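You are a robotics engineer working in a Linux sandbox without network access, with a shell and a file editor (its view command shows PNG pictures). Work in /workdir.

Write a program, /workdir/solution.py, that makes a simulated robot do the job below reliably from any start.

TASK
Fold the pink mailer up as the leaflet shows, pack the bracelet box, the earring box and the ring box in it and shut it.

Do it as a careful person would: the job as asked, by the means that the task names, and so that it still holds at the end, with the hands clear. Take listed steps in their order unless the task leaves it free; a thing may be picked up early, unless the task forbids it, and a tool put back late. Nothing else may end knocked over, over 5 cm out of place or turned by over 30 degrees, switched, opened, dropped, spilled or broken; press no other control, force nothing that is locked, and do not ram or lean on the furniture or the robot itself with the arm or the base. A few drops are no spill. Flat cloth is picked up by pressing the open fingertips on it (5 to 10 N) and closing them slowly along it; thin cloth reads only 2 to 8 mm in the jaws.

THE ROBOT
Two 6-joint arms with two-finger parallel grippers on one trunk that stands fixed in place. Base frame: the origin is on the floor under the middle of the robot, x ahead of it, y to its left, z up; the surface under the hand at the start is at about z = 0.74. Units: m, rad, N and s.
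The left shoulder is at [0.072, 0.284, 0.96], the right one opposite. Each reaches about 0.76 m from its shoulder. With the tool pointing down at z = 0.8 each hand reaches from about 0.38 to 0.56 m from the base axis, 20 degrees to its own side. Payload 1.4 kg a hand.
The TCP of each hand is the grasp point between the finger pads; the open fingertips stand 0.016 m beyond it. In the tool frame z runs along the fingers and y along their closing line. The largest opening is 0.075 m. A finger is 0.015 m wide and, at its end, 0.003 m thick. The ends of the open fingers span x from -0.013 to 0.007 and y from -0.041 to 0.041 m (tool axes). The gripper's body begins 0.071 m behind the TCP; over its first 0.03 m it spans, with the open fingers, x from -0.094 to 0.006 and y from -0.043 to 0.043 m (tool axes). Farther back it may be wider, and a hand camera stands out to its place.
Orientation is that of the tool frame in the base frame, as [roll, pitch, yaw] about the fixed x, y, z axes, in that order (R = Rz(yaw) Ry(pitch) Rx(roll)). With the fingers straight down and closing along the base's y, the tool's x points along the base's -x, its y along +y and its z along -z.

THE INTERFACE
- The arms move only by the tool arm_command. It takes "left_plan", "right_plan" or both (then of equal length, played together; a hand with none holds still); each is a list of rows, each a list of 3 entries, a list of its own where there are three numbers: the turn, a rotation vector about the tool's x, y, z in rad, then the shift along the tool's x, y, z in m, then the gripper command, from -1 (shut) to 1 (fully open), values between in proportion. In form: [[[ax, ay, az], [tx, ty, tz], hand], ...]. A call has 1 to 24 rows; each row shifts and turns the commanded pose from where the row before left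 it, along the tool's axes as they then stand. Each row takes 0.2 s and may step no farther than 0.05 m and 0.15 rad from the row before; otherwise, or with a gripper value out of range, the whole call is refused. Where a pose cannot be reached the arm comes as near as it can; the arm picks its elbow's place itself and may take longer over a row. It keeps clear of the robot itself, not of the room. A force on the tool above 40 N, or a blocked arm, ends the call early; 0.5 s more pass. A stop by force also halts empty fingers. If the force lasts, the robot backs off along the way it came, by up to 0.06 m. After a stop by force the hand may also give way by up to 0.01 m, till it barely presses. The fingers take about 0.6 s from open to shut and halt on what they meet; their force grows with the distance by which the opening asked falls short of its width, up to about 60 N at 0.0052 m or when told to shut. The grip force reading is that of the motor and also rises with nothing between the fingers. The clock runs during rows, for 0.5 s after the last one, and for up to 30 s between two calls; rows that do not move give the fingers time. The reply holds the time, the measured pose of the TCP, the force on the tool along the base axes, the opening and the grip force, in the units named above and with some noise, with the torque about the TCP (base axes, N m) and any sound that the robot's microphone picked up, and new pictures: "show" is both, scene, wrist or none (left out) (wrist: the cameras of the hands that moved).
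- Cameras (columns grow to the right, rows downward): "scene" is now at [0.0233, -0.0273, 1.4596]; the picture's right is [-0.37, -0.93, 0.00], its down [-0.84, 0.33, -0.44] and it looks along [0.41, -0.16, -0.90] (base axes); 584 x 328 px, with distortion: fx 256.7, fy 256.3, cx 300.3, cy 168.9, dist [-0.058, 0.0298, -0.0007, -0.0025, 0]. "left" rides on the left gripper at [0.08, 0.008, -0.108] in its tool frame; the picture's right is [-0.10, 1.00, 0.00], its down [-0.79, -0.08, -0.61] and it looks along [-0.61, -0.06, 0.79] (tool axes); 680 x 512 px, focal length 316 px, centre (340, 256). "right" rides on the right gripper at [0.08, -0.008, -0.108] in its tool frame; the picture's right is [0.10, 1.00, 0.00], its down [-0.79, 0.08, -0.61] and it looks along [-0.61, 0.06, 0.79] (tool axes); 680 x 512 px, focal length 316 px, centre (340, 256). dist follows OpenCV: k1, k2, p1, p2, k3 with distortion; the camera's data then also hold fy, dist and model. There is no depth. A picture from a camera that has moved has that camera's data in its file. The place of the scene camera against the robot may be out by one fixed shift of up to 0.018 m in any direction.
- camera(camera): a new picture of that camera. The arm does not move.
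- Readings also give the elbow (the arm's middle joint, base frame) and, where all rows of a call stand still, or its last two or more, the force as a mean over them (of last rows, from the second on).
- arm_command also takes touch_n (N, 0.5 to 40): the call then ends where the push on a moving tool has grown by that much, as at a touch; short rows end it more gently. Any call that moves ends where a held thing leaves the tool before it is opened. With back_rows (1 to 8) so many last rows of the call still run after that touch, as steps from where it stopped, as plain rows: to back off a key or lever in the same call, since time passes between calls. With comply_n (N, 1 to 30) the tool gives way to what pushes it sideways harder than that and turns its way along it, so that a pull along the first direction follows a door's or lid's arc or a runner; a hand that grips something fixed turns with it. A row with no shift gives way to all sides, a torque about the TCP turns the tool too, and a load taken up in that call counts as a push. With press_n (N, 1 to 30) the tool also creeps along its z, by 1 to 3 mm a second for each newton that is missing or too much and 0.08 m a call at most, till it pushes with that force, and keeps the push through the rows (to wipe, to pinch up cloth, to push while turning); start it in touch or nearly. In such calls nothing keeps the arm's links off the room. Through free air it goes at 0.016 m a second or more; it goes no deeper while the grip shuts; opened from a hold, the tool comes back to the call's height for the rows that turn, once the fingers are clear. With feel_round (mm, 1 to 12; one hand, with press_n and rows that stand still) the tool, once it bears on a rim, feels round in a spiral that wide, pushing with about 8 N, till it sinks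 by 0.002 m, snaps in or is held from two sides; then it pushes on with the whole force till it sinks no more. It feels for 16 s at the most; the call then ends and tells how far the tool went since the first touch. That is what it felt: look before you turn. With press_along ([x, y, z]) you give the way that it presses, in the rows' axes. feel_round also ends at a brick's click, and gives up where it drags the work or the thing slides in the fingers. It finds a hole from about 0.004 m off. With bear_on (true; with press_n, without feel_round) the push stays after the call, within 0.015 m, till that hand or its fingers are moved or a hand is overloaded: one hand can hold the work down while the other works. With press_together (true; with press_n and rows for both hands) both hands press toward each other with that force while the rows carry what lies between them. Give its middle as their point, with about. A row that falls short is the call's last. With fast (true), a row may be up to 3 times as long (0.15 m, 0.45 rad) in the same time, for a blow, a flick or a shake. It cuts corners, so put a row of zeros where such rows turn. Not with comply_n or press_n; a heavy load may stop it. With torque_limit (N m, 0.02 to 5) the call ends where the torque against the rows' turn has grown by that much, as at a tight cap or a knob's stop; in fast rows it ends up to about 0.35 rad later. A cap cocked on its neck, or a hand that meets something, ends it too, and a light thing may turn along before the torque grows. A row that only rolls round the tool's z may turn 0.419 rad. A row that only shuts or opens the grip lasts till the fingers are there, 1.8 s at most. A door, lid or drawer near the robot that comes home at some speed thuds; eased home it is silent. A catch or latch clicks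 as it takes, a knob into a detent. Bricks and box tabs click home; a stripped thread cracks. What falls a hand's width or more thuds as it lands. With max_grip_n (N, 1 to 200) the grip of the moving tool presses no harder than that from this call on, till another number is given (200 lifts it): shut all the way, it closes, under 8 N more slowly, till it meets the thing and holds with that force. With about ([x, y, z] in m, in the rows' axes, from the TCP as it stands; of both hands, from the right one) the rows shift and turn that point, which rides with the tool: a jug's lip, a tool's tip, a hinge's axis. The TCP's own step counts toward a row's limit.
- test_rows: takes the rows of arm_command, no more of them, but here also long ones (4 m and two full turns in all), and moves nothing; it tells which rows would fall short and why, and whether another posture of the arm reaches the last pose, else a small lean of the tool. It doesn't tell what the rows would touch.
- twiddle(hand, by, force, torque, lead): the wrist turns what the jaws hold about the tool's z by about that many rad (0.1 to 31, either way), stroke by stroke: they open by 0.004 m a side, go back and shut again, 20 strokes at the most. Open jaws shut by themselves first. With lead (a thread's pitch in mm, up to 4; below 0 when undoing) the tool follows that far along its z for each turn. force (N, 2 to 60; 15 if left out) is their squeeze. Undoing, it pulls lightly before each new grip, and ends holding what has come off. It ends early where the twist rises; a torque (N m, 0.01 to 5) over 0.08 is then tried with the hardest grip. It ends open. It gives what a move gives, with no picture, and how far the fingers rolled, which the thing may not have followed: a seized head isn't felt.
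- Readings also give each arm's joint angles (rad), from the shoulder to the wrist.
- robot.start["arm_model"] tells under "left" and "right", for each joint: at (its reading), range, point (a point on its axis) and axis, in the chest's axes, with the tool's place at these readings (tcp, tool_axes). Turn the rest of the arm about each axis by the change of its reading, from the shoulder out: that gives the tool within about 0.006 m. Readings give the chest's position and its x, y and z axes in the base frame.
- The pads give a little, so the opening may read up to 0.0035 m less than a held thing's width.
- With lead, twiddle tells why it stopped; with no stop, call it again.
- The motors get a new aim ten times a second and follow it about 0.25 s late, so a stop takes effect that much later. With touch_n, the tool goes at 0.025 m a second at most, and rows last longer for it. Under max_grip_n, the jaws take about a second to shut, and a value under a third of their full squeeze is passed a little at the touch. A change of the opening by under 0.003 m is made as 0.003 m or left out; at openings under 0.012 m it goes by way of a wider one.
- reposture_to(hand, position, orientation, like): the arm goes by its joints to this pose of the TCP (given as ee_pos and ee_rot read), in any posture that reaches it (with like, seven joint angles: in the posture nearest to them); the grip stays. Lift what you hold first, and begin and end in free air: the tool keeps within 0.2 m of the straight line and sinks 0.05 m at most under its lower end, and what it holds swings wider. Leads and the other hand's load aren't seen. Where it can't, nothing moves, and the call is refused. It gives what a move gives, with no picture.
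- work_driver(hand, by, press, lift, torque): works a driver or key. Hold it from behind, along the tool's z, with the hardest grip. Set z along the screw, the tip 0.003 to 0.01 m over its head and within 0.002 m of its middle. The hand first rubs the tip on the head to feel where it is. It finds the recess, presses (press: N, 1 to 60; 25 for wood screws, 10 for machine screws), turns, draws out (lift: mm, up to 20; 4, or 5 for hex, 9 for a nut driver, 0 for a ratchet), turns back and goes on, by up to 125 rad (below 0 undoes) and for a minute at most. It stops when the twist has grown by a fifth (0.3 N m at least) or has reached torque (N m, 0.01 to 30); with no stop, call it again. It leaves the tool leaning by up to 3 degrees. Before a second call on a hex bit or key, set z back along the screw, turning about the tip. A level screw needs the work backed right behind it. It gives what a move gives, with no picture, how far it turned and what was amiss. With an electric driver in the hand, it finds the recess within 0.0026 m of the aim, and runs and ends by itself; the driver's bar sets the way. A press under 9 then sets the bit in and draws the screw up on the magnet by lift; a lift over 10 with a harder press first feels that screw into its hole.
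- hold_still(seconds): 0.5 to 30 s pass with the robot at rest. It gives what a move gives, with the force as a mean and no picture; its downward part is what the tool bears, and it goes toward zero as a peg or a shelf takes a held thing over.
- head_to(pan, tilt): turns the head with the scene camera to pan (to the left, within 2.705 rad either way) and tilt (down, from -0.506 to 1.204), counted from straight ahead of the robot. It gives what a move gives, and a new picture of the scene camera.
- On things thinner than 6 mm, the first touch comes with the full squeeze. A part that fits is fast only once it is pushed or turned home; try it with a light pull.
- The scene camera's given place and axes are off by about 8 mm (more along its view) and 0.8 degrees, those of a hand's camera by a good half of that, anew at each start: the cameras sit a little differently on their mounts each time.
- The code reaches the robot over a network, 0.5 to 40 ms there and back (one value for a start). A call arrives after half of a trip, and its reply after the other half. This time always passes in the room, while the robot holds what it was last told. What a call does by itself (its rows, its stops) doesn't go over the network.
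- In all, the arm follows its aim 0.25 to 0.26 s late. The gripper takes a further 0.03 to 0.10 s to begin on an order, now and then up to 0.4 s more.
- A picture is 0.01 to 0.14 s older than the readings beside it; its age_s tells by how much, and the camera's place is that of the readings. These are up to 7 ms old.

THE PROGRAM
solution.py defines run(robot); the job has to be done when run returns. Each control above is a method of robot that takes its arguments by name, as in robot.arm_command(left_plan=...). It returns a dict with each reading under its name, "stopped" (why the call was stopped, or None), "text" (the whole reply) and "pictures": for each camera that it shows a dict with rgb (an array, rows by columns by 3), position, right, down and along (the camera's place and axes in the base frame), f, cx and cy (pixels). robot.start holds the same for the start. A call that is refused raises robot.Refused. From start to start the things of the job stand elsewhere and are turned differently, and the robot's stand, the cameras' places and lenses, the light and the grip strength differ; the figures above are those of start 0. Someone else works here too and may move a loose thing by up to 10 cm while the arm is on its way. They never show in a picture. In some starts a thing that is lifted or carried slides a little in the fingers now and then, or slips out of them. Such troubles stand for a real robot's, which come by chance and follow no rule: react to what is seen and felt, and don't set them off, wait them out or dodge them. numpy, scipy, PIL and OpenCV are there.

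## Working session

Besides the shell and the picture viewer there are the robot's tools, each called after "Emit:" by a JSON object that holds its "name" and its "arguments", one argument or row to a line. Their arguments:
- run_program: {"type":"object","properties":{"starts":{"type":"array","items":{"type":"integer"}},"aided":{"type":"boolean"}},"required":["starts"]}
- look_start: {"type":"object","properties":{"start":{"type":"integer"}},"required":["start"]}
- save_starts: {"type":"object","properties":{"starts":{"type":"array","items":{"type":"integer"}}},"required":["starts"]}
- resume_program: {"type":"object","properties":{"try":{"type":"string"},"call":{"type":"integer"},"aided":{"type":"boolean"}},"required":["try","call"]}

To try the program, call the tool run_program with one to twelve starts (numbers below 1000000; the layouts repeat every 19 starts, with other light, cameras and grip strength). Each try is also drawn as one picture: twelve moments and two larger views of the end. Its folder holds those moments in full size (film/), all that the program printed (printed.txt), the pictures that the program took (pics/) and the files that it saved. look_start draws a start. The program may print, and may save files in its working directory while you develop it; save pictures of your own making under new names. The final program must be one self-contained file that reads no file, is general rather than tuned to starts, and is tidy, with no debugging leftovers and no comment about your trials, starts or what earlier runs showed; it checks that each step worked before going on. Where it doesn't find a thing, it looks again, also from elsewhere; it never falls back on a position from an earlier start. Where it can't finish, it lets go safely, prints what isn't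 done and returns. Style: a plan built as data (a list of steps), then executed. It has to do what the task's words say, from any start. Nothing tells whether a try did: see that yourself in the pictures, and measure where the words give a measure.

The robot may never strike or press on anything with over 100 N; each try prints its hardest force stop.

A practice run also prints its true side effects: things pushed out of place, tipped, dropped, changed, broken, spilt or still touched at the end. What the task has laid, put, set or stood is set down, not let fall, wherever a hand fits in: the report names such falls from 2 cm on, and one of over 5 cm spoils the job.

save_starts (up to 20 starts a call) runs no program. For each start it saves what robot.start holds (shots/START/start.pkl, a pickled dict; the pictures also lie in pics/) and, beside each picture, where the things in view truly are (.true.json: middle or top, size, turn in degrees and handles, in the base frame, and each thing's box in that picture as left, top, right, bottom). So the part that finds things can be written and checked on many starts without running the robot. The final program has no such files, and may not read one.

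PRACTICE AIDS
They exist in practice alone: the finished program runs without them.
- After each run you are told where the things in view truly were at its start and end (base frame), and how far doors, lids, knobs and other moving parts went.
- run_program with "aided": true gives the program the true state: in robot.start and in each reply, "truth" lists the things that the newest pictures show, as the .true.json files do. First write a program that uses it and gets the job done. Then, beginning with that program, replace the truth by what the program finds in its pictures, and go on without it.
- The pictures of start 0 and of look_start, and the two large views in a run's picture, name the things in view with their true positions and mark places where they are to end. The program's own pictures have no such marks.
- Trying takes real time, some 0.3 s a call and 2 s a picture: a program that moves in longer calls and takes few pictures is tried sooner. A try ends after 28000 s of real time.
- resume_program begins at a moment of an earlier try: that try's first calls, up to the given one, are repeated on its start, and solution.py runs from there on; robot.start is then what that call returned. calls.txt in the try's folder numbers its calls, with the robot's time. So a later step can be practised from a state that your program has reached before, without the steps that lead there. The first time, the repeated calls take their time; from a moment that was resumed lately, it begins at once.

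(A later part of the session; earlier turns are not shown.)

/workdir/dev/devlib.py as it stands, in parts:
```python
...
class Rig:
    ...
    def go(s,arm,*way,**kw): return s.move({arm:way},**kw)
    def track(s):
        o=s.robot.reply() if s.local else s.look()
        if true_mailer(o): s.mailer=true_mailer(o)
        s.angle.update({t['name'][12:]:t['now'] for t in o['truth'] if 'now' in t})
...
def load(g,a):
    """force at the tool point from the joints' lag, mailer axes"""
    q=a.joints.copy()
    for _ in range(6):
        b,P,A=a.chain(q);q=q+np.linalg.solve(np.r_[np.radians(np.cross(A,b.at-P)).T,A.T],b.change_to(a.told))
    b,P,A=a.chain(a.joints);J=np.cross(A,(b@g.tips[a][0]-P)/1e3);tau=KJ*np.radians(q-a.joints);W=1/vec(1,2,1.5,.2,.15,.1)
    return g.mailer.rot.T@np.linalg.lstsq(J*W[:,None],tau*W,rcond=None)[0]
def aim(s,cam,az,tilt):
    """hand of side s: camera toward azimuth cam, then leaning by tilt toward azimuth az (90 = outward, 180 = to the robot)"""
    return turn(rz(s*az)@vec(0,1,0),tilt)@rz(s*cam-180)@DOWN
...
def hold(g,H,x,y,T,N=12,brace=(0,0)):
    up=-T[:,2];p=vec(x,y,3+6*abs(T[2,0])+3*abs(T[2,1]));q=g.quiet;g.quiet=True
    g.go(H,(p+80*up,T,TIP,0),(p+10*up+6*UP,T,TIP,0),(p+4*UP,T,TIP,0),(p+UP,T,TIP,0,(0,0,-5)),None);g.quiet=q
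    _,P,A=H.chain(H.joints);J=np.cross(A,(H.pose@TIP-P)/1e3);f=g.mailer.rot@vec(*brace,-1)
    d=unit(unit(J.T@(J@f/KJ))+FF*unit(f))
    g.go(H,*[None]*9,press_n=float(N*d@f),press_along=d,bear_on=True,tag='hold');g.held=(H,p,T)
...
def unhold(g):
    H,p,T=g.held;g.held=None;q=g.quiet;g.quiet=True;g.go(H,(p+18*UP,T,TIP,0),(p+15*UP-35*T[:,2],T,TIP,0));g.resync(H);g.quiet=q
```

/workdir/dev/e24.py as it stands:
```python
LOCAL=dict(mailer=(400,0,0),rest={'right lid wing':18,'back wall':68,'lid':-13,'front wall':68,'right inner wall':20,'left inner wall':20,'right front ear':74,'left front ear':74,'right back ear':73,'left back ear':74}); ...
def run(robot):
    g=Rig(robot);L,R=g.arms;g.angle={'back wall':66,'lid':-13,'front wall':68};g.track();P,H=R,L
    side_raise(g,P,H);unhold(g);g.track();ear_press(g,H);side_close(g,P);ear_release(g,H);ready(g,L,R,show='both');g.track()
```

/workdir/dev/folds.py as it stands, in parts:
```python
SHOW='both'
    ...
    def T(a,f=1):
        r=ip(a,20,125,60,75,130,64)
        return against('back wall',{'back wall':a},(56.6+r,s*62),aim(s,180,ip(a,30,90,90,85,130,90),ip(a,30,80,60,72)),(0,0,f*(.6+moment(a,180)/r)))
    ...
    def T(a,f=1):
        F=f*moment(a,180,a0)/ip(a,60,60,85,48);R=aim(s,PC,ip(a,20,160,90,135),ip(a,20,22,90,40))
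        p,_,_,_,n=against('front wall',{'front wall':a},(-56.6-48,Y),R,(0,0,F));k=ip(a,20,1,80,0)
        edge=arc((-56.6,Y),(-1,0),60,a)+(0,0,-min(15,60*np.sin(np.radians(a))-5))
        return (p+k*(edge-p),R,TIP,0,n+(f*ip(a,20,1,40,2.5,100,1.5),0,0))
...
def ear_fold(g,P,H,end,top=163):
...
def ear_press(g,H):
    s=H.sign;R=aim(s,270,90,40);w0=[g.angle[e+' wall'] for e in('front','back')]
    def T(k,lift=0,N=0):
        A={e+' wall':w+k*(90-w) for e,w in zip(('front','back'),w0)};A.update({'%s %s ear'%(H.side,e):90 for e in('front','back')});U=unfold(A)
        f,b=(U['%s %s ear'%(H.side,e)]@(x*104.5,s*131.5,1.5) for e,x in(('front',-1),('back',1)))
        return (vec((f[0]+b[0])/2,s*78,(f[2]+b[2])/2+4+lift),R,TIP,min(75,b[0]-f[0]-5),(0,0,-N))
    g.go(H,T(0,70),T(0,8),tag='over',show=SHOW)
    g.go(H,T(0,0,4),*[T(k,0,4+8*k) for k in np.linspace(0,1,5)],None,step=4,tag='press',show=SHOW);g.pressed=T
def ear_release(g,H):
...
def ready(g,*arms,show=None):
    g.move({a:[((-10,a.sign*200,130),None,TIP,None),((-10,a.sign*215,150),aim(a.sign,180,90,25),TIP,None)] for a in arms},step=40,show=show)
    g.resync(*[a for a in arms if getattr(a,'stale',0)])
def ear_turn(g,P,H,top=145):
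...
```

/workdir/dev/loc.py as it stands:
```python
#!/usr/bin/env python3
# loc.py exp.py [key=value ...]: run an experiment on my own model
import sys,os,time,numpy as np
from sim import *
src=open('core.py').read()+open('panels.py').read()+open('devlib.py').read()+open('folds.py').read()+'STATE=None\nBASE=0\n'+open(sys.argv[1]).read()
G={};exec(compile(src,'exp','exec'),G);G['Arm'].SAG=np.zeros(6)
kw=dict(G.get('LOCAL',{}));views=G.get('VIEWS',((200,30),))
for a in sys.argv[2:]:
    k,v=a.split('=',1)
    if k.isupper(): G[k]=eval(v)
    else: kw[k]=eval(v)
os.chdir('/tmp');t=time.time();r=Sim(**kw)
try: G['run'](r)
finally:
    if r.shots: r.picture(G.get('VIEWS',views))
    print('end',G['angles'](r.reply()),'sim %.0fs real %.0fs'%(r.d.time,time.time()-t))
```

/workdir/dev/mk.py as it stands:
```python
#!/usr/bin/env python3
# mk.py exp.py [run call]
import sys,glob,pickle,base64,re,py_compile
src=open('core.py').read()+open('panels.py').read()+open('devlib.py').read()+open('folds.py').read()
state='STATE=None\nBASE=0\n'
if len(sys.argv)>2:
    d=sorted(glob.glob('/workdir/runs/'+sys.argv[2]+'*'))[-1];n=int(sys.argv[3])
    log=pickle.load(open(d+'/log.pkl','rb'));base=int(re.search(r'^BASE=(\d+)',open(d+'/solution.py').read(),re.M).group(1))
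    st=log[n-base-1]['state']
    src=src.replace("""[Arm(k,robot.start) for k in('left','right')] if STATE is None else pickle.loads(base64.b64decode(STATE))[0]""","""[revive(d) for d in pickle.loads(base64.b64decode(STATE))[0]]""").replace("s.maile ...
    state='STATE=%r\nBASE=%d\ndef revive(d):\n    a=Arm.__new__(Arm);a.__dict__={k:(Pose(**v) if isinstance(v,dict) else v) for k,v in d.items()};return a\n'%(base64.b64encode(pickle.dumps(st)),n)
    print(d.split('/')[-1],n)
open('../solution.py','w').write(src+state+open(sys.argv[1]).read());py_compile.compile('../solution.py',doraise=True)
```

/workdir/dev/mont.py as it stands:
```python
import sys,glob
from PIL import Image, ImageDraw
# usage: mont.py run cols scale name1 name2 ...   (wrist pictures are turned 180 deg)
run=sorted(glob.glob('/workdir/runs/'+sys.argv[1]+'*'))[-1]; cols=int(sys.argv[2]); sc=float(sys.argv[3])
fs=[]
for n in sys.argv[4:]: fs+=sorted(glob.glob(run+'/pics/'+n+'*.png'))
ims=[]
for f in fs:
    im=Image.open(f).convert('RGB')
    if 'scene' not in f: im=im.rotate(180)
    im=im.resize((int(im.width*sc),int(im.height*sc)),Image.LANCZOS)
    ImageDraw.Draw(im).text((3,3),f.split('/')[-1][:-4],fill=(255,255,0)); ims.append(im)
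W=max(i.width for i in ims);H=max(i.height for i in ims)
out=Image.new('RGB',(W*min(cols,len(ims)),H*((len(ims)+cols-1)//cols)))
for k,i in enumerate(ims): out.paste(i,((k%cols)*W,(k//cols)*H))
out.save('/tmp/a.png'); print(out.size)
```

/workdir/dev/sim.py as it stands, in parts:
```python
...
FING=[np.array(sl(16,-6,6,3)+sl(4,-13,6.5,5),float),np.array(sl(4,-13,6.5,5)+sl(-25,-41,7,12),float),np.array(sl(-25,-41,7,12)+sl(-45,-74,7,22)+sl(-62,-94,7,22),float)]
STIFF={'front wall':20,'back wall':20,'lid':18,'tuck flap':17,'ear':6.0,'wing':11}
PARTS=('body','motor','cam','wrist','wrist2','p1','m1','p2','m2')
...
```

View /tmp/a.png

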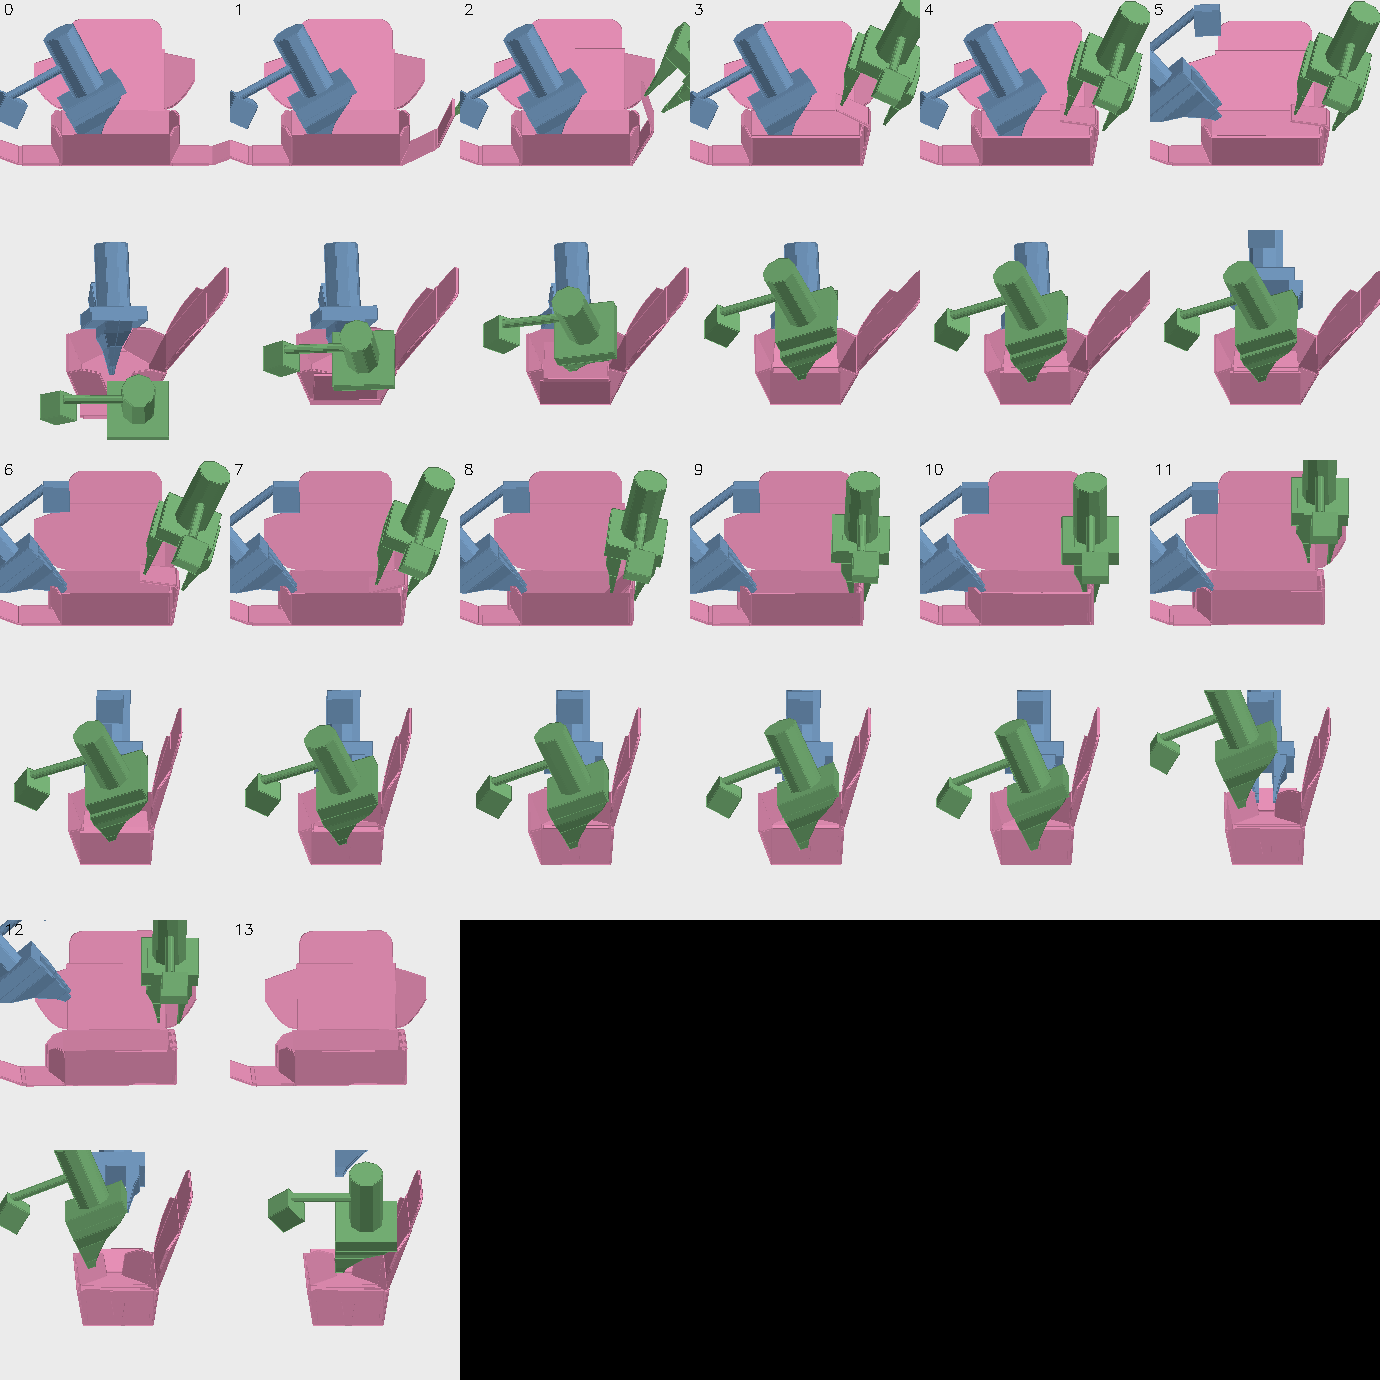

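```bash
cd /workdir/dev; python3 - <<'E'
s=open('sim.py').read()
s=s.replace("'wing':11}","'wing':11,'inner wall':9.5,'wall top':13}")
open('sim.py','w').write(s)
s=open('folds.py').read()
s=s.replace("g.go(H,T(0,0,4),*[T(k,0,4+8*k) for k in np.linspace(0,1,5)],None,step=4,tag='press',show=SHOW)","g.go(H,T(0,0,4),T(0,0,EN),None,None,step=4,tag='load',show=SHOW)\n    g.go(H,*[T(k,0,EN) for k in np.linspace(0,1,9)],None,step=4,tag='press',show=SHOW)")
s+="EN=14\n"
open('folds.py','w').write(s)
E
cat > l11.py <<'E'
LOCAL=dict(mailer=(400,0,0),rest={'right lid wing':18,'back wall':66,'lid':-13,'front wall':66,'right inner wall':46,'right outer wall':57,'right wall top':4,'left inner wall':20,'right front ear':74,'left front ear':74,'right back ear':73,'left back ear':74});VIEWS=((180,15),(90,10))
def run(robot):
    g=Rig(robot);L,R=g.arms;g.track();P,H=R,L
    ear_press(g,H)
E
for s in 0 1 2 3 4; do ./loc.py l11.py err=$((s>0)) seed=$s | grep -E 'load|press' | sed 's/Rw=18 //; s/Li=20 //; s/R[a-z]*=[0-9]* //g' | ./flt 330; done
```

```text
2 load l(-1,83,61) e(-3,5,-6) F(-1,1,14) w74 Lbe=72 Lfe=72 b=63 f=66 lid=-13 M400,-0,740 -0 t0 Lm1~lbe:10 Lp0~lfe:5
3 press l(0,84,49) e(0,6,-4) F(-1,2,17) w24 Lbe=68 Lfe=69 b=85 f=84 lid=-12 M400,-0,740 -0 t0 Lm1~lbe:10 Lp0~lfe:4 Lp1~lfe:8 rbe~row:2 rfe~row:2
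2 load l(-1,83,61) e(-2,5,-5) F(-1,2,15) w74 Lbe=72 Lfe=72 b=63 f=66 lid=-13 M400,-0,740 -0 t0 Lm1~lbe:10 Lp0~lfe:4 Lp1~lfe:5
3 press l(1,84,50) e(1,6,-4) F(-1,3,18) w24 Lbe=68 Lfe=69 b=86 f=84 lid=-12 M400,-0,740 -0 t0 Lm1~lbe:10 Lp1~lfe:8 rbe~row:4 rfe~row:2
2 load l(-1,83,60) e(-2,5,-6) F(-1,2,14) w74 Lbe=71 Lfe=72 b=63 f=66 lid=-13 M400,-0,740 -0 t0 Lm1~lbe:10 Lp0~lfe:3 Lp1~lfe:5
3 press l(0,84,49) e(0,6,-4) F(-1,3,18) w24 Lbe=68 Lfe=70 b=86 f=80 lid=-12 M400,-0,740 0 t0 Lm1~lbe:11 Lp1~lfe:7 rbe~row:3 rfe~row:0
2 load l(-2,84,59) e(-3,6,-8) F(0,1,13) w74 Lbe=72 Lfe=72 b=64 f=66 lid=-13 M400,-0,740 -0 t0 Lm1~lbe:8 Lp0~lfe:1 Lp1~lfe:5
3 press l(0,85,48) e(0,7,-6) F(-1,2,17) w25 Lbe=68 Lfe=69 b=82 f=85 lid=-12 M400,-0,740 0 t0 Lm1~lbe:9 Lp1~lfe:8 rbe~row:3 rfe~row:1
2 load l(-1,83,61) e(-3,5,-6) F(-1,1,15) w74 Lbe=72 Lfe=72 b=64 f=66 lid=-13 M400,-0,740 -0 t0 Lm1~lbe:10 Lp0~lfe:5
3 press l(0,84,49) e(0,6,-4) F(-1,2,17) w24 Lbe=68 Lfe=68 b=83 f=87 lid=-12 M400,-0,740 -0 t0 Lm1~lbe:10 Lp0~lfe:7 Lp1~lfe:8 rbe~row:4 rfe~row:1
```

```bash
cd /workdir/dev; cat > e26.py <<'E'
LOCAL=dict(mailer=(408,-15,5),rest={'right lid wing':18,'back wall':68,'lid':-13,'front wall':68,'right inner wall':20,'left inner wall':20});VIEWS=((235,35),)
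def run(robot):
    g=Rig(robot);L,R=g.arms;g.angle={'back wall':68,'lid':-13,'front wall':68};g.track()
    for P,H in((R,L),(L,R)):
        hold(g,H,0,H.sign*45,aim(H.sign,100,95,27))
        ear_fold(g,P,H,'back',142);g.quiet=True;ready(g,P);unhold(g);g.quiet=False;g.track()
        ear_turn(g,P,H);g.quiet=True;unhold(g);ready(g,P,H);g.quiet=False;g.track()
E
./loc.py e26.py | grep -v '^ *[0-9]* \(at\|to\)' | ./flt 200 | tail -12; ./mk.py e26.py 041 189
```

```text
18 back r(-40,-97,40) e(3,-1,1) F(4,-1,1) w3 Li=20 Rbe=73 Rfe=76 Ri=20 Rw=18 b=62 f=69 lid=-11 M411,-16,741 6 t0 Lm0~low:3 Lp0~low:13 Rm0~rfe:10 Rm1~rfe:14 Rp0~rfe:10 Rp1~rfe:7
19 off r(-63,-96,94) e(0,0,-1) F(1,0,-1) w24 Li=20 Rbe=73 Rfe=74 Ri=20 Rw=18 b=62 f=68 lid=-11 M411,-16,740 6 t0 Lm0~low:3 Lp0~low:12
24 hold r(-2,-47,6) e(-2,-2,-1) F(1,-1,12) Li=20 Rbe=73 Rfe=74 Ri=20 Rw=18 b=62 f=68 lid=-11 M411,-16,740 6 t0 Lm0~low:1 Lp0~low:10 
30 back65 l(29,114,29) e(0,0,1) F(-3,1,3) Lbe=74 Li=20 Rbe=73 Rfe=74 Ri=20 Rw=18 b=64 f=68 lid=-11 M412,-16,740 6 t0 Lm0~lbe:3 
31 out l(29,164,97) e(0,0,-1) F(1,0,-2) Lbe=74 Li=20 Rbe=73 Rfe=74 Ri=20 Rw=18 b=63 f=68 lid=-11 M412,-16,740 6 t0 
36 hold r(-2,-134,5) e(-2,-2,-1) F(3,0,10) Lbe=74 Li=20 Rbe=73 Rfe=73 Ri=20 Rw=18 b=63 f=68 lid=-11 M412,-16,740 6 t0 Rm0~row:12
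37 over l(-58,114,34) e(0,-1,1) F(-1,0,2) w44 Lbe=74 Li=20 Rbe=73 Rfe=73 Ri=20 Rw=18 b=63 f=68 lid=-11 M412,-16,740 6 t0 Rm0~row:12 Rp0~row:2
38 grip l(-56,116,33) e(2,2,1) F(-1,1,2) w3 Lbe=74 Lfe=17 Li=20 Rbe=73 Rfe=73 Ri=20 Rw=18 b=62 f=72 lid=-11 M414,-16,740 5 t0 Lm0~lfe:8 Lm1~lfe:9 Lp0~lfe:10 Lp1~lfe:8 Rm0~row:13 Rp0~row:2
39 turn l(-42,69,35) e(5,1,1) F(-1,4,1) w3 Lbe=74 Lfe=143 Li=20 Rbe=73 Rfe=73 Ri=20 Rw=18 b=60 f=79 lid=-11 M415,-15,740 5 t0 Lm0~lfe:13 Lm1~lfe:13 Lp0~lfe:11 Lp1~lfe:11 Rm0~row:12 Rp0~row:4
40 back l(-39,97,40) e(4,1,2) F(3,0,1) w3 Lbe=74 Lfe=76 Li=20 Rbe=73 Rfe=73 Ri=20 Rw=18 b=60 f=68 lid=-11 M415,-15,741 5 t0 Lm0~lfe:11 Lm1~lfe:9 Lp0~lfe:12 Lp1~lfe:16 Rm0~row:12 Rp0~row:4
41 off l(-63,96,94) e(0,0,0) F(1,0,-1) w24 Lbe=74 Lfe=74 Li=20 Rbe=73 Rfe=73 Ri=20 Rw=18 b=60 f=68 lid=-11 M415,-15,740 5 t0 Rm0~row:11 Rp0~row:4
end Lbe=74 Lfe=74 Li=20 Rbe=73 Rfe=73 Ri=20 Rw=18 b=60 f=68 lid=-11 M415,-15,740 5 t0 sim 89s real 20s
041_start13 189
```

Emit:
{"name": "resume_program", "arguments": {
  "try": "041_start13",
  "call": 189,
  "aided": true
}}

```text
start 13: the program ran to its end; ended at 445 s after 49 calls; force stops 0; side effects: none; picture: runs/044_start13/film.png
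truly, at the start (base frame, m): pink mailer middle [0.421, 0.005, 0.741], turned -97.0 degrees; bracelet box middle [0.419, -0.299, 0.749], turned 132.0 degrees; pink mailer inside top [0.425, 0.005, 0.743], turned -97.0 degrees; earring box middle [0.318, -0.262, 0.749], turned -94.0 degrees; ring box middle [0.395, 0.36, 0.75], turned -80.0 degrees; pink mailer left front ear middle [0.35, 0.129, 0.741], turned to -0.0 degrees (shut 90.0, open 0.0); pink mailer right wall top middle [0.403, -0.152, 0.741], turned to 0.0 degrees (shut 90.0, open 0.0); pink mailer right inner wall middle [0.399, -0.185, 0.741], turned to 0.0 degrees (shut 90.0, open 0.0); pink mailer right outer wall middle [0.407, -0.118, 0.741], turned to -0.0 degrees (shut 90.0, open 0.0); pink mailer right front ear middle [0.323, -0.099, 0.741], turned to -0.0 degrees (shut 90.0, open 0.0); pink mailer front wall middle [0.335, 0.015, 0.741], turned to 0.0 degrees (shut 90.0, open 0.0); pink mailer left outer wall middle [0.436, 0.128, 0.741], turned to -0.0 degrees (shut 90.0, open 0.0); pink mailer left wall top middle [0.44, 0.162, 0.741], turned to 0.0 degrees (shut 90.0, open 0.0); pink mailer right back ear middle [0.493, -0.119, 0.741], turned to 0.0 degrees (shut 90.0, open 0.0); pink mailer left inner wall middle [0.444, 0.195, 0.741], turned to 0.0 degrees (shut 90.0, open 0.0); pink mailer left back ear middle [0.52, 0.109, 0.741], turned to 0.0 degrees (shut 90.0, open 0.0)
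truly, at the end (base frame, m): pink mailer middle [0.408, -0.015, 0.742], turned -85.0 degrees; bracelet box middle [0.419, -0.299, 0.749], turned 132.0 degrees; pink mailer inside top [0.412, -0.014, 0.743], turned -85.0 degrees; earring box middle [0.319, -0.278, 0.749], turned -103.0 degrees; ring box middle [0.395, 0.36, 0.75], turned -80.0 degrees; pink mailer right inner wall middle [0.423, -0.203, 0.752], turned to 20.2 degrees (shut 90.0, open 0.0); pink mailer left inner wall middle [0.393, 0.174, 0.752], turned to 19.7 degrees (shut 90.0, open 0.0); pink mailer right wall top middle [0.421, -0.172, 0.742], turned to 0.8 degrees (shut 90.0, open 0.0); pink mailer left wall top middle [0.395, 0.143, 0.742], turned to 1.0 degrees (shut 90.0, open 0.0); pink mailer right lid wing middle [0.527, -0.109, 0.845], turned to 18.7 degrees (shut 90.0, open 0.0); pink mailer left front ear middle [0.355, 0.079, 0.777], turned to 72.8 degrees (shut 90.0, open 0.0); pink mailer right front ear middle [0.371, -0.115, 0.777], turned to 73.0 degrees (shut 90.0, open 0.0); pink mailer left lid wing middle [0.516, 0.099, 0.84], turned to 0.2 degrees (shut 90.0, open 0.0); pink mailer right back ear middle [0.463, -0.109, 0.778], turned to 71.0 degrees (shut 90.0, open 0.0); pink mailer left back ear middle [0.447, 0.087, 0.778], turned to 71.5 degrees (shut 90.0, open 0.0); pink mailer right outer wall middle [0.418, -0.138, 0.742], turned to -0.0 degrees (shut 90.0, open 0.0)
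truly, parts that move: pink mailer left front ear turns from 90 (shut) to 0 (open) degrees: -0 at the start, -1.4 to 143.4 on the way, 72.8 at the end; pink mailer right wall top turns from 90 (shut) to 0 (open) degrees: 0 at the start, 0 to 0.9 on the way, 0.8 at the end; pink mailer right inner wall turns from 90 (shut) to 0 (open) degrees: 0 at the start, 0 to 20.3 on the way, 20.2 at the end; pink mailer right outer wall turns from 90 (shut) to 0 (open) degrees: -0 at the start, -0.1 to 0.1 on the way, -0 at the end; pink mailer right front ear turns from 90 (shut) to 0 (open) degrees: -0 at the start, -1.4 to 144.1 on the way, 73 at the end; pink mailer front wall turns from 90 (shut) to 0 (open) degrees: 0 at the start, 0 to 79.4 on the way, 68.1 at the end; pink mailer left outer wall turns from 90 (shut) to 0 (open) degrees: -0 at the start, -0.1 to 0.2 on the way, 0.2 at the end; pink mailer left wall top turns from 90 (shut) to 0 (open) degrees: 0 at the start, 0 to 1.1 on the way, 1 at the end
4,4,6) F(-4,-2,3) w0 Rbe=134 Rw=19 b=66 f=68 M408,-15,741 5 t0  
197 to142 r(38,-58,26) e(5,2,5) F(-4,-1,3) w0 Rbe=141 Rw=19 b=65 f=68 M408,-15,741 5 t0  
198 back65 r(26,-114,26) e(0,0,1) F(-4,0,4) w0 Rbe=71 Ri=20 b=65 f=68 M408,-15,741 5 t0  
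199 out r(26,-164,94) e(-1,0,-1) F(0,0,-3) w0 Rbe=71 Ri=20 Rw=19 b=65 f=68 M408,-15,741 5 t0  
203 look Li=20 Rbe=71 Ri=20 b=65 f=68 lid=-13 M408,-15,741 5 t0
205 hold l(-5,136,2) e(-5,4,-4) F(2,0,15) w0   
206 over r(-58,-114,33) e(0,0,1) F(-3,-1,2) w44 Li=20 Rbe=71 Ri=20 f=68 M408,-15,741 5 t0  
207 grip r(-58,-116,32) e(1,-1,0) F(1,1,1) w2 Li=20 Rbe=71 Rfe=17 Ri=20 f=72 M408,-15,741 5 t0  
208 turn r(-45,-64,34) e(2,4,1) F(4,3,0) w2 Li=20 Rbe=71 Rfe=144 b=65 f=79 M408,-15,741 5 t0  
209 back r(-40,-95,39) e(3,1,1) F(4,1,2) w2 Li=20 Rbe=71 Rfe=76 Ri=20 f=70 M408,-15,741 5 t0  
210 off r(-64,-94,93) e(-1,2,-2) F(1,-1,-2) w24 Li=20 Rbe=71 Rfe=73 Ri=20 f=68 M408,-15,741 5 t0  
214 look Li=20 Rbe=71 Rfe=73 Ri=20 Rw=19 M408,-15,742 5 t0
216 hold r(-6,-48,3) e(-6,-3,-4) F(-3,-3,15) w0   
217 at l(87,126,19) e(1,0,2) F(0,2,2) w0 Lbe=3 Li=20 Rbe=71 Rfe=73 b=65 f=68 M408,-15,741 5 t0  
218 to45 l(35,122,25) e(-3,-3,0) F(5,2,-5) w0 Lbe=49 Li=20 Rbe=71 Rfe=73 b=81 f=68 M408,-15,741 5 t0  
219 to90 l(20,92,31) e(-2,-5,2) F(4,0,-4) w0 Lbe=92 Li=20 Rbe=71 Rfe=73 b=72 f=68 M408,-15,741 5 t0  
220 to135 l(34,61,28) e(4,-3,5) F(-3,2,3) w0 Lbe=133 Rbe=71 Rfe=73 b=66 f=68 M408,-15,741 5 t0  
221 to142 l(40,57,27) e(6,-3,5) F(-3,2,2) w0 Lbe=142 Rbe=71 Rfe=73 b=65 f=68 M408,-15,741 5 t0  
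222 back65 l(29,114,27) e(1,0,0) F(-4,1,2) w0 Lbe=72 Li=20 Rbe=71 Rfe=73 b=65 f=68 M408,-15,741 5 t0  
223 out l(27,164,95) e(-1,1,-2) F(0,0,-3) w0 Lbe=72 Li=20 Rbe=71 Rfe=73 b=65 f=68 M408,-15,741 5 t0  
227 look Lbe=72 Li=20 Rbe=71 Rfe=73 Ri=20 Rw=19 b=65 f=68 lid=-13 M408,-15,741 5 t0
229 hold r(-6,-134,2) e(-6,-2,-4) F(-2,-2,13) w0   
230 over l(-58,115,33) e(1,1,0) F(-1,0,3) w44 Lbe=72 Li=20 Rbe=71 Rfe=73 Ri=20 f=68 M408,-15,741 5 t0  
231 grip l(-57,115,33) e(1,1,1) F(0,0,5) w2 Lbe=72 Lfe=17 Li=20 Rbe=71 Rfe=73 Ri=20 f=72 M408,-15,741 5 t0  
232 turn l(-45,64,35) e(3,-4,1) F(-1,0,1) w2 Lbe=72 Lfe=143 Li=20 Rbe=71 Rfe=73 Ri=20 b=65 f=79 M408,-15,742 5 t0  
233 back l(-39,95,40) e(4,-1,1) F(4,-3,1) w2 Lbe=72 Lfe=76 Li=20 Rbe=71 Rfe=73 Ri=20 f=70 M408,-15,741 5 t0  
234 off l(-64,95,94) e(0,-1,-1) F(0,0,-3) w24 Lbe=72 Lfe=73 Rbe=71 Rfe=73 Ri=20 Rw=19 f=68 M408,-15,741 5 t0  
238 look Lbe=72 Lfe=73 Li=20 Rbe=71 Rfe=73 Ri=20 Rw=19 M408,-15,742 5 t0
```

```bash
cd /workdir/dev; ./loc.py e24.py | sed 's/Rw=18 //; s/Li=20 //; s/ M4.* t0//' | ./flt 300 | tail -11; ./mk.py e24.py 044 238
```

```text
12 over l(1,77,76) e(-1,-1,1) F(-1,0,1) w75 Lbe=74 Lfe=74 Rbe=83 Rfe=84 Ri=70 Ro=78 Rt=28 b=61 f=65 lid=-12 Rp0~riw:3 rbe~row:1 rfe~row:1
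13 load l(-1,83,61) e(-3,5,-6) F(-1,1,14) w75 Lbe=71 Lfe=71 Rbe=83 Rfe=83 Ri=71 Ro=77 Rt=27 b=61 f=65 lid=-12 Lm1~lbe:10 Lp0~lfe:3 Lp1~lfe:4 Rp0~riw:3 rbe~row:1 rfe~row:0
14 press l(0,85,48) e(0,7,-5) F(-1,3,17) w24 Lbe=66 Lfe=68 Rbe=87 Rfe=88 Ri=72 Ro=76 Rt=27 b=85 f=87 lid=-11 Lm1~lbe:10 Lp1~lfe:9 Rp0~riw:3 rbe~row:2 rfe~row:1
15 to200 r(-6,-54,55) e(0,-7,-1) F(-3,-4,5) w50 Lbe=65 Lfe=67 Rbe=88 Rfe=88 Ri=87 Ro=79 Rt=34 b=85 f=87 lid=-11 Lm1~lbe:9 Lp1~lfe:7 Rm0~row:8 Rp0~riw:5 rbe~row:1 rfe~row:1
16 to230 r(-5,-60,38) e(1,-2,2) F(-4,-3,6) w37 Lbe=64 Lfe=66 Rbe=89 Rfe=89 Ri=107 Ro=85 Rt=34 b=86 f=87 lid=-11 Lm1~lbe:8 Lp1~lfe:8 Rm0~row:12 Rp0~riw:10 rbe~riw:11 rbe~row:1 rfe~riw:9 rfe~row:1
17 to262 r(-4,-77,28) e(2,0,4) F(-4,-3,7) w16 Lbe=64 Lfe=66 Rbe=90 Rfe=90 Ri=129 Ro=90 Rt=39 b=86 f=87 lid=-11 Lm1~lbe:8 Lp1~lfe:7 Rm0~row:9 Rp0~riw:9 rbe~riw:9 rbe~row:6 rfe~riw:7 rfe~row:2
18 squeeze r(-4,-91,25) e(2,-4,2) F(-2,-2,4) w10 Lbe=63 Lfe=65 Rbe=89 Rfe=89 Ri=90 Ro=90 Rt=90 b=86 f=87 lid=-11 Lm1~lbe:8 Lp1~lfe:8 Rm0~row:25 Rm1~row:8 Rm2~row:4 Rp0~riw:13 Rp1~riw:11 Rp2~riw:10 rbe~riw:37 rbe~row:36 rfe~riw:37 rfe~row:18
19 off r(-40,-88,106) e(0,0,-1) F(1,0,-1) w30 Lbe=62 Lfe=64 Rbe=89 Rfe=89 Ri=90 Ro=90 Rt=90 b=86 f=87 lid=-11 M401,-1,742 0 t1 Lm1~lbe:8 Lp1~lfe:8 rbe~row:0 rfe~row:0
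20 rel l(1,79,137) e(1,1,0) F(1,1,-1) w34 Lbe=63 Lfe=68 Rbe=89 Rfe=89 Ri=90 Ro=90 Rt=90 b=81 f=81 lid=-12 Lm1~lbe:7 Lp1~lfe:8 rbe~row:1 rbe~rwt:2 rfe~row:1 rfe~rwt:1
21 l(-10,215,150) e(0,0,0) F(4,1,0) w34 r(-10,-215,150) e(0,0,0) F(-5,1,0) w30 Lbe=63 Lfe=68 Rbe=89 Rfe=89 Ri=90 Ro=90 Rt=90 b=81 f=81 lid=-12 rbe~row:1 rbe~rwt:2 rfe~row:1 rfe~rwt:2
end Lbe=63 Lfe=68 Rbe=89 Rfe=89 Ri=90 Ro=90 Rt=90 b=81 f=81 lid=-12 sim 45s real 12s
044_start13 238
```

Emit:
{"name": "resume_program", "arguments": {
  "try": "044_start13",
  "call": 238,
  "aided": true
}}

```text
start 13: the program ran to its end; ended at 493 s after 25 calls; force stops 0; side effects: order box right side is still touched; order box right inner is still touched; picture: runs/045_start13/film.png
truly, at the start (base frame, m): pink mailer middle [0.421, 0.005, 0.741], turned -97.0 degrees; bracelet box middle [0.419, -0.299, 0.749], turned 132.0 degrees; pink mailer inside top [0.425, 0.005, 0.743], turned -97.0 degrees; earring box middle [0.318, -0.262, 0.749], turned -94.0 degrees; ring box middle [0.395, 0.36, 0.75], turned -80.0 degrees; pink mailer left front ear middle [0.35, 0.129, 0.741], turned to -0.0 degrees (shut 90.0, open 0.0); pink mailer right wall top middle [0.403, -0.152, 0.741], turned to 0.0 degrees (shut 90.0, open 0.0); pink mailer right inner wall middle [0.399, -0.185, 0.741], turned to 0.0 degrees (shut 90.0, open 0.0); pink mailer right outer wall middle [0.407, -0.118, 0.741], turned to -0.0 degrees (shut 90.0, open 0.0); pink mailer right front ear middle [0.323, -0.099, 0.741], turned to -0.0 degrees (shut 90.0, open 0.0); pink mailer front wall middle [0.335, 0.015, 0.741], turned to 0.0 degrees (shut 90.0, open 0.0); pink mailer left outer wall middle [0.436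, 0.128, 0.741], turned to -0.0 degrees (shut 90.0, open 0.0); pink mailer left wall top middle [0.44, 0.162, 0.741], turned to 0.0 degrees (shut 90.0, open 0.0); pink mailer right back ear middle [0.493, -0.119, 0.741], turned to 0.0 degrees (shut 90.0, open 0.0); pink mailer left inner wall middle [0.444, 0.195, 0.741], turned to 0.0 degrees (shut 90.0, open 0.0); pink mailer left back ear middle [0.52, 0.109, 0.741], turned to 0.0 degrees (shut 90.0, open 0.0)
truly, at the end (base frame, m): pink mailer middle [0.361, -0.161, 0.876], turned -69.0 degrees; bracelet box middle [0.419, -0.299, 0.749], turned 132.0 degrees; earring box middle [0.319, -0.278, 0.749], turned -103.0 degrees; ring box middle [0.395, 0.36, 0.75], turned -80.0 degrees; pink mailer right front ear middle [0.402, -0.25, 0.911], turned to 89.4 degrees (shut 90.0, open 0.0); pink mailer right inner wall middle [0.422, -0.218, 0.887], turned to 113.5 degrees (shut 90.0, open 0.0); pink mailer right outer wall middle [0.419, -0.241, 0.876], turned to 89.5 degrees (shut 90.0, open 0.0); pink mailer right wall top middle [0.445, -0.233, 0.895], turned to 27.8 degrees (shut 90.0, open 0.0); pink mailer right back ear middle [0.44, -0.223, 0.846], turned to 89.3 degrees (shut 90.0, open 0.0); pink mailer front wall middle [0.355, -0.177, 0.945], turned to 75.2 degrees (shut 90.0, open 0.0); pink mailer back wall middle [0.416, -0.133, 0.84], turned to 73.5 degrees (shut 90.0, open 0.0); pink mailer right lid wing middle [0.531, -0.202, 0.841], turned to 18.7 degrees (shut 90.0, open 0.0); pink mailer lid middle [0.495, -0.105, 0.853], turned to -12.9 degrees (shut 90.0, open 0.0); pink mailer left front ear middle [0.335, -0.077, 0.947], turned to 69.2 degrees (shut 90.0, open 0.0); pink mailer left back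 ear middle [0.373, -0.043, 0.877], turned to 55.0 degrees (shut 90.0, open 0.0); pink mailer left inner wall middle [0.305, 0.015, 0.918], turned to 19.4 degrees (shut 90.0, open 0.0)
truly, parts that move: pink mailer left front ear turns from 90 (shut) to 0 (open) degrees: -0 at the start, -1.4 to 143.4 on the way, 69.2 at the end; pink mailer right wall top turns from 90 (shut) to 0 (open) degrees: 0 at the start, 0 to 31.4 on the way, 27.8 at the end; pink mailer right inner wall turns from 90 (shut) to 0 (open) degrees: 0 at the start, 0 to 119.2 on the way, 113.5 at the end; pink mailer right outer wall turns from 90 (shut) to 0 (open) degrees: -0 at the start, -0.1 to 89.9 on the way, 89.5 at the end; pink mailer right front ear turns from 90 (shut) to 0 (open) degrees: -0 at the start, -1.4 to 144.1 on the way, 89.4 at the end; pink mailer front wall turns from 90 (shut) to 0 (open) degrees: 0 at the start, 0 to 92.5 on the way, 75.2 at the end; pink mailer left outer wall turns from 90 (shut) to 0 (open) degrees: -0 at the start, -0.1 to 6.1 on the way, 6.1 at the end; pink mailer left wall top turns from 90 (shut) to 0 (open) degrees: 0 at the start, 0 to 1.1 on the way, 0.9 at the end
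239 look Lbe=72 Lfe=73 Li=20 Rbe=71 Rfe=73 Ri=20 Rw=19 M408,-15,742 5 t0
241 hold l(-10,40,3) e(-5,5,-4) F(1,1,13) w0   
242 at r(-7,-209,6) e(-1,1,1) F(3,-2,0) w0 Lbe=72 Lfe=73 Rbe=71 Rfe=73 Ri=20 b=65 f=68 M408,-15,741 5 t0  
243 to60 r(-6,-176,75) e(0,1,0) F(6,-4,-3) w0 Lbe=72 Lfe=73 Rbe=71 Rfe=73 Ri=37 Ro=22 Rt=9 b=65 f=68 M408,-15,741 5 t0  
244 to105 r(-8,-115,105) e(-2,2,0) F(4,-3,0) w37 Lbe=72 Lfe=73 Rbe=72 Rfe=74 Ri=40 Ro=57 Rt=10 b=65 f=68 M408,-15,741 5 t0  
245 to150 r(-9,-55,93) e(-3,2,0) F(3,-1,3) w75 Lbe=72 Lfe=73 Rbe=86 Rfe=86 Ri=56 Ro=83 Rt=14 b=64 f=65 M408,-15,741 5 t0  
246 to174 r(-9,-47,77) e(-3,0,0) F(-2,-1,3) w66 Lbe=72 Lfe=73 Rbe=88 Rfe=88 Ri=72 Ro=88 Rt=13 b=64 f=64 M408,-15,741 5 t0  
249 look Lbe=72 Lfe=73 Rbe=88 Rfe=88 Ri=73 Ro=88 Rt=13 b=64 f=64 M408,-15,741 5 t0
251 over l(0,78,75) e(-1,0,0) F(0,0,3) w75 Lbe=72 Lfe=73 Li=20 Rfe=88 Ri=74 Ro=88 Rt=12 f=64 M408,-15,741 5 t0  
252 load l(-11,83,58) e(-11,5,-8) F(2,1,15) w75 Lbe=69 Lfe=73 Li=20 Rfe=88 Ri=74 Ro=88 Rt=12 f=60 M408,-15,742 5 t0  
253 press l(-5,83,45) e(-5,5,-8) F(0,2,16) w25 Lbe=69 Lfe=72 Li=20 Rfe=90 Ri=75 Ro=88 Rt=11 f=92 M406,-15,741 6 t0  
254 to200 r(-9,-49,56) e(-3,-2,0) F(-4,-3,3) w50 Lbe=69 Lfe=72 Li=20 Rfe=89 Ri=101 Ro=87 Rt=12 f=92 M406,-15,741 6 t0  
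255 to230 r(-8,-57,42) e(-2,1,6) F(-1,-1,2) w36 Lbe=69 Lfe=73 Li=20 Rfe=90 Ri=119 Ro=90 Rt=14 f=79 M406,-15,741 6 t0 stopped in row 6 (right hand): the held thing left the tool; the commanded pose is now the measured one 
256 to262 r(-8,-70,33) e(-2,7,9) F(-7,-4,27) w28 Lbe=69 Lfe=73 Li=20 Rfe=90 Ri=117 Ro=90 Rt=27 f=80 M406,-15,741 6 t0  
257 squeeze r(-8,-80,31) e(-2,7,8) F(-7,-4,28) w29 Lbe=69 Lfe=73 Li=20 Rfe=90 Ri=113 Ro=90 Rt=31 f=80 M406,-15,741 6 t0  
258 off r(-37,-88,104) e(3,0,-2) F(2,-1,-2) w32 Lbe=46 Lfe=69 Li=19 Lo=6 Rfe=90 Ri=112 Ro=89 Rt=29 f=75 M384,-43,787 2 t19  
259 rel l(-3,79,130) e(-3,1,-7) F(2,1,-4) w34 Lbe=55 Lfe=69 Rfe=90 Ri=112 Ro=89 Rt=28 Rw=19 b=73 f=75 lid=-13 M385,-42,787 1 t18  
260  l(-12,216,147) e(-2,1,-3) F(5,1,-1) w34 r(-11,-217,149) e(-1,-2,-1) F(-5,2,-1) w31 Lbe=55 Lfe=69 Li=19 Rbe=89 Rfe=89 Ri=113 Ro=90 Rt=28 Rw=19 b=73 f=75 lid=-13 M361,-160,877 21 t56  
263 look Lbe=55 Lfe=69 Li=19 Rbe=89 Rfe=89 Ri=114 Ro=90 Rt=28 Rw=19 b=74 f=75 lid=-13 M361,-161,876 21 t56
```

```bash
cd /workdir/dev; ls ../runs/045_start13/pics | grep png | tr '\n' ' '; python3 - <<'E'
import pickle
L=pickle.load(open('/workdir/runs/045_start13/log.pkl','rb'))
for i in (15,16,17,18):
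    o=L[i];print(239+i,o['text'][:60].replace('\n',' '),[ (k,round(o[k],4)) for k in('right_width','right_grip_force','left_width','left_grip_force')],o['right_torque'],o['left_wrist_force'],[t['name'][12:] for t in o['truth']] if i==16 else '')
print(L[16]['stopped'])
E
```

```text
292_scene.png 293_scene.png 296_right.png 296_scene.png 297_right.png 297_scene.png 298_right.png 298_scene.png 299_right.png 299_scene.png 300_right.png 300_scene.png 303_scene.png 305_left.png 305_scene.png 306_left.png 306_scene.png 307_left.png 307_scene.png 308_right.png 308_scene.png 309_right.png 309_scene.png 310_right.png 310_scene.png 311_right.png 311_scene.png 312_right.png 312_scene.png 313_left.png 313_scene.png 314_left.png 314_right.png 314_scene.png 317_scene.png 254 time_s: 477.9 left_ee_pos: [0.3883, 0.0761, 0.8113] left_ee_ [('right_width', 0.0498), ('right_grip_force', 0.2), ('left_width', 0.0249), ('left_grip_force', 0.0)] [0.14, -0.02, 0.02] [0.2, 0.9, 16.4] 
255 time_s: 480.2 left_ee_pos: [0.3906, 0.0728, 0.818] left_ee_r [('right_width', 0.0357), ('right_grip_force', 6.6), ('left_width', 0.0249), ('left_grip_force', 0.2)] [0.06, 0.05, 0.03] [-1.2, 0.6, 3.9] ['', '', 'inside', '', '', 'right inner wall', 'right wall top', 'right outer wall', 'right front ear', 'left front ear', 'left back ear', 'left outer wall', 'left wall top', 'front wall', 'left inner wall', 'left lid wing']
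256 time_s: 482.1 left_ee_pos: [0.391, 0.0732, 0.8175] left_ee_r [('right_width', 0.0285), ('right_grip_force', 49.6), ('left_width', 0.0249), ('left_grip_force', 0.0)] [0.19, 0.35, -0.15] [-1.3, 1.0, 2.1] 
257 time_s: 483.5 left_ee_pos: [0.3911, 0.0732, 0.8175] left_ee_ [('right_width', 0.0291), ('right_grip_force', 27.7), ('left_width', 0.0249), ('left_grip_force', 0.0)] [0.32, 0.37, -0.04] [-0.6, 0.5, 2.0] 
stopped in row 6 (right hand): the held thing left the tool; the commanded pose is now the measured one
```

```bash
cd /workdir/dev; python3 mont.py 045 2 1 307_left 308_right 309_right 311_right
```

```text
(1360, 1024)
```

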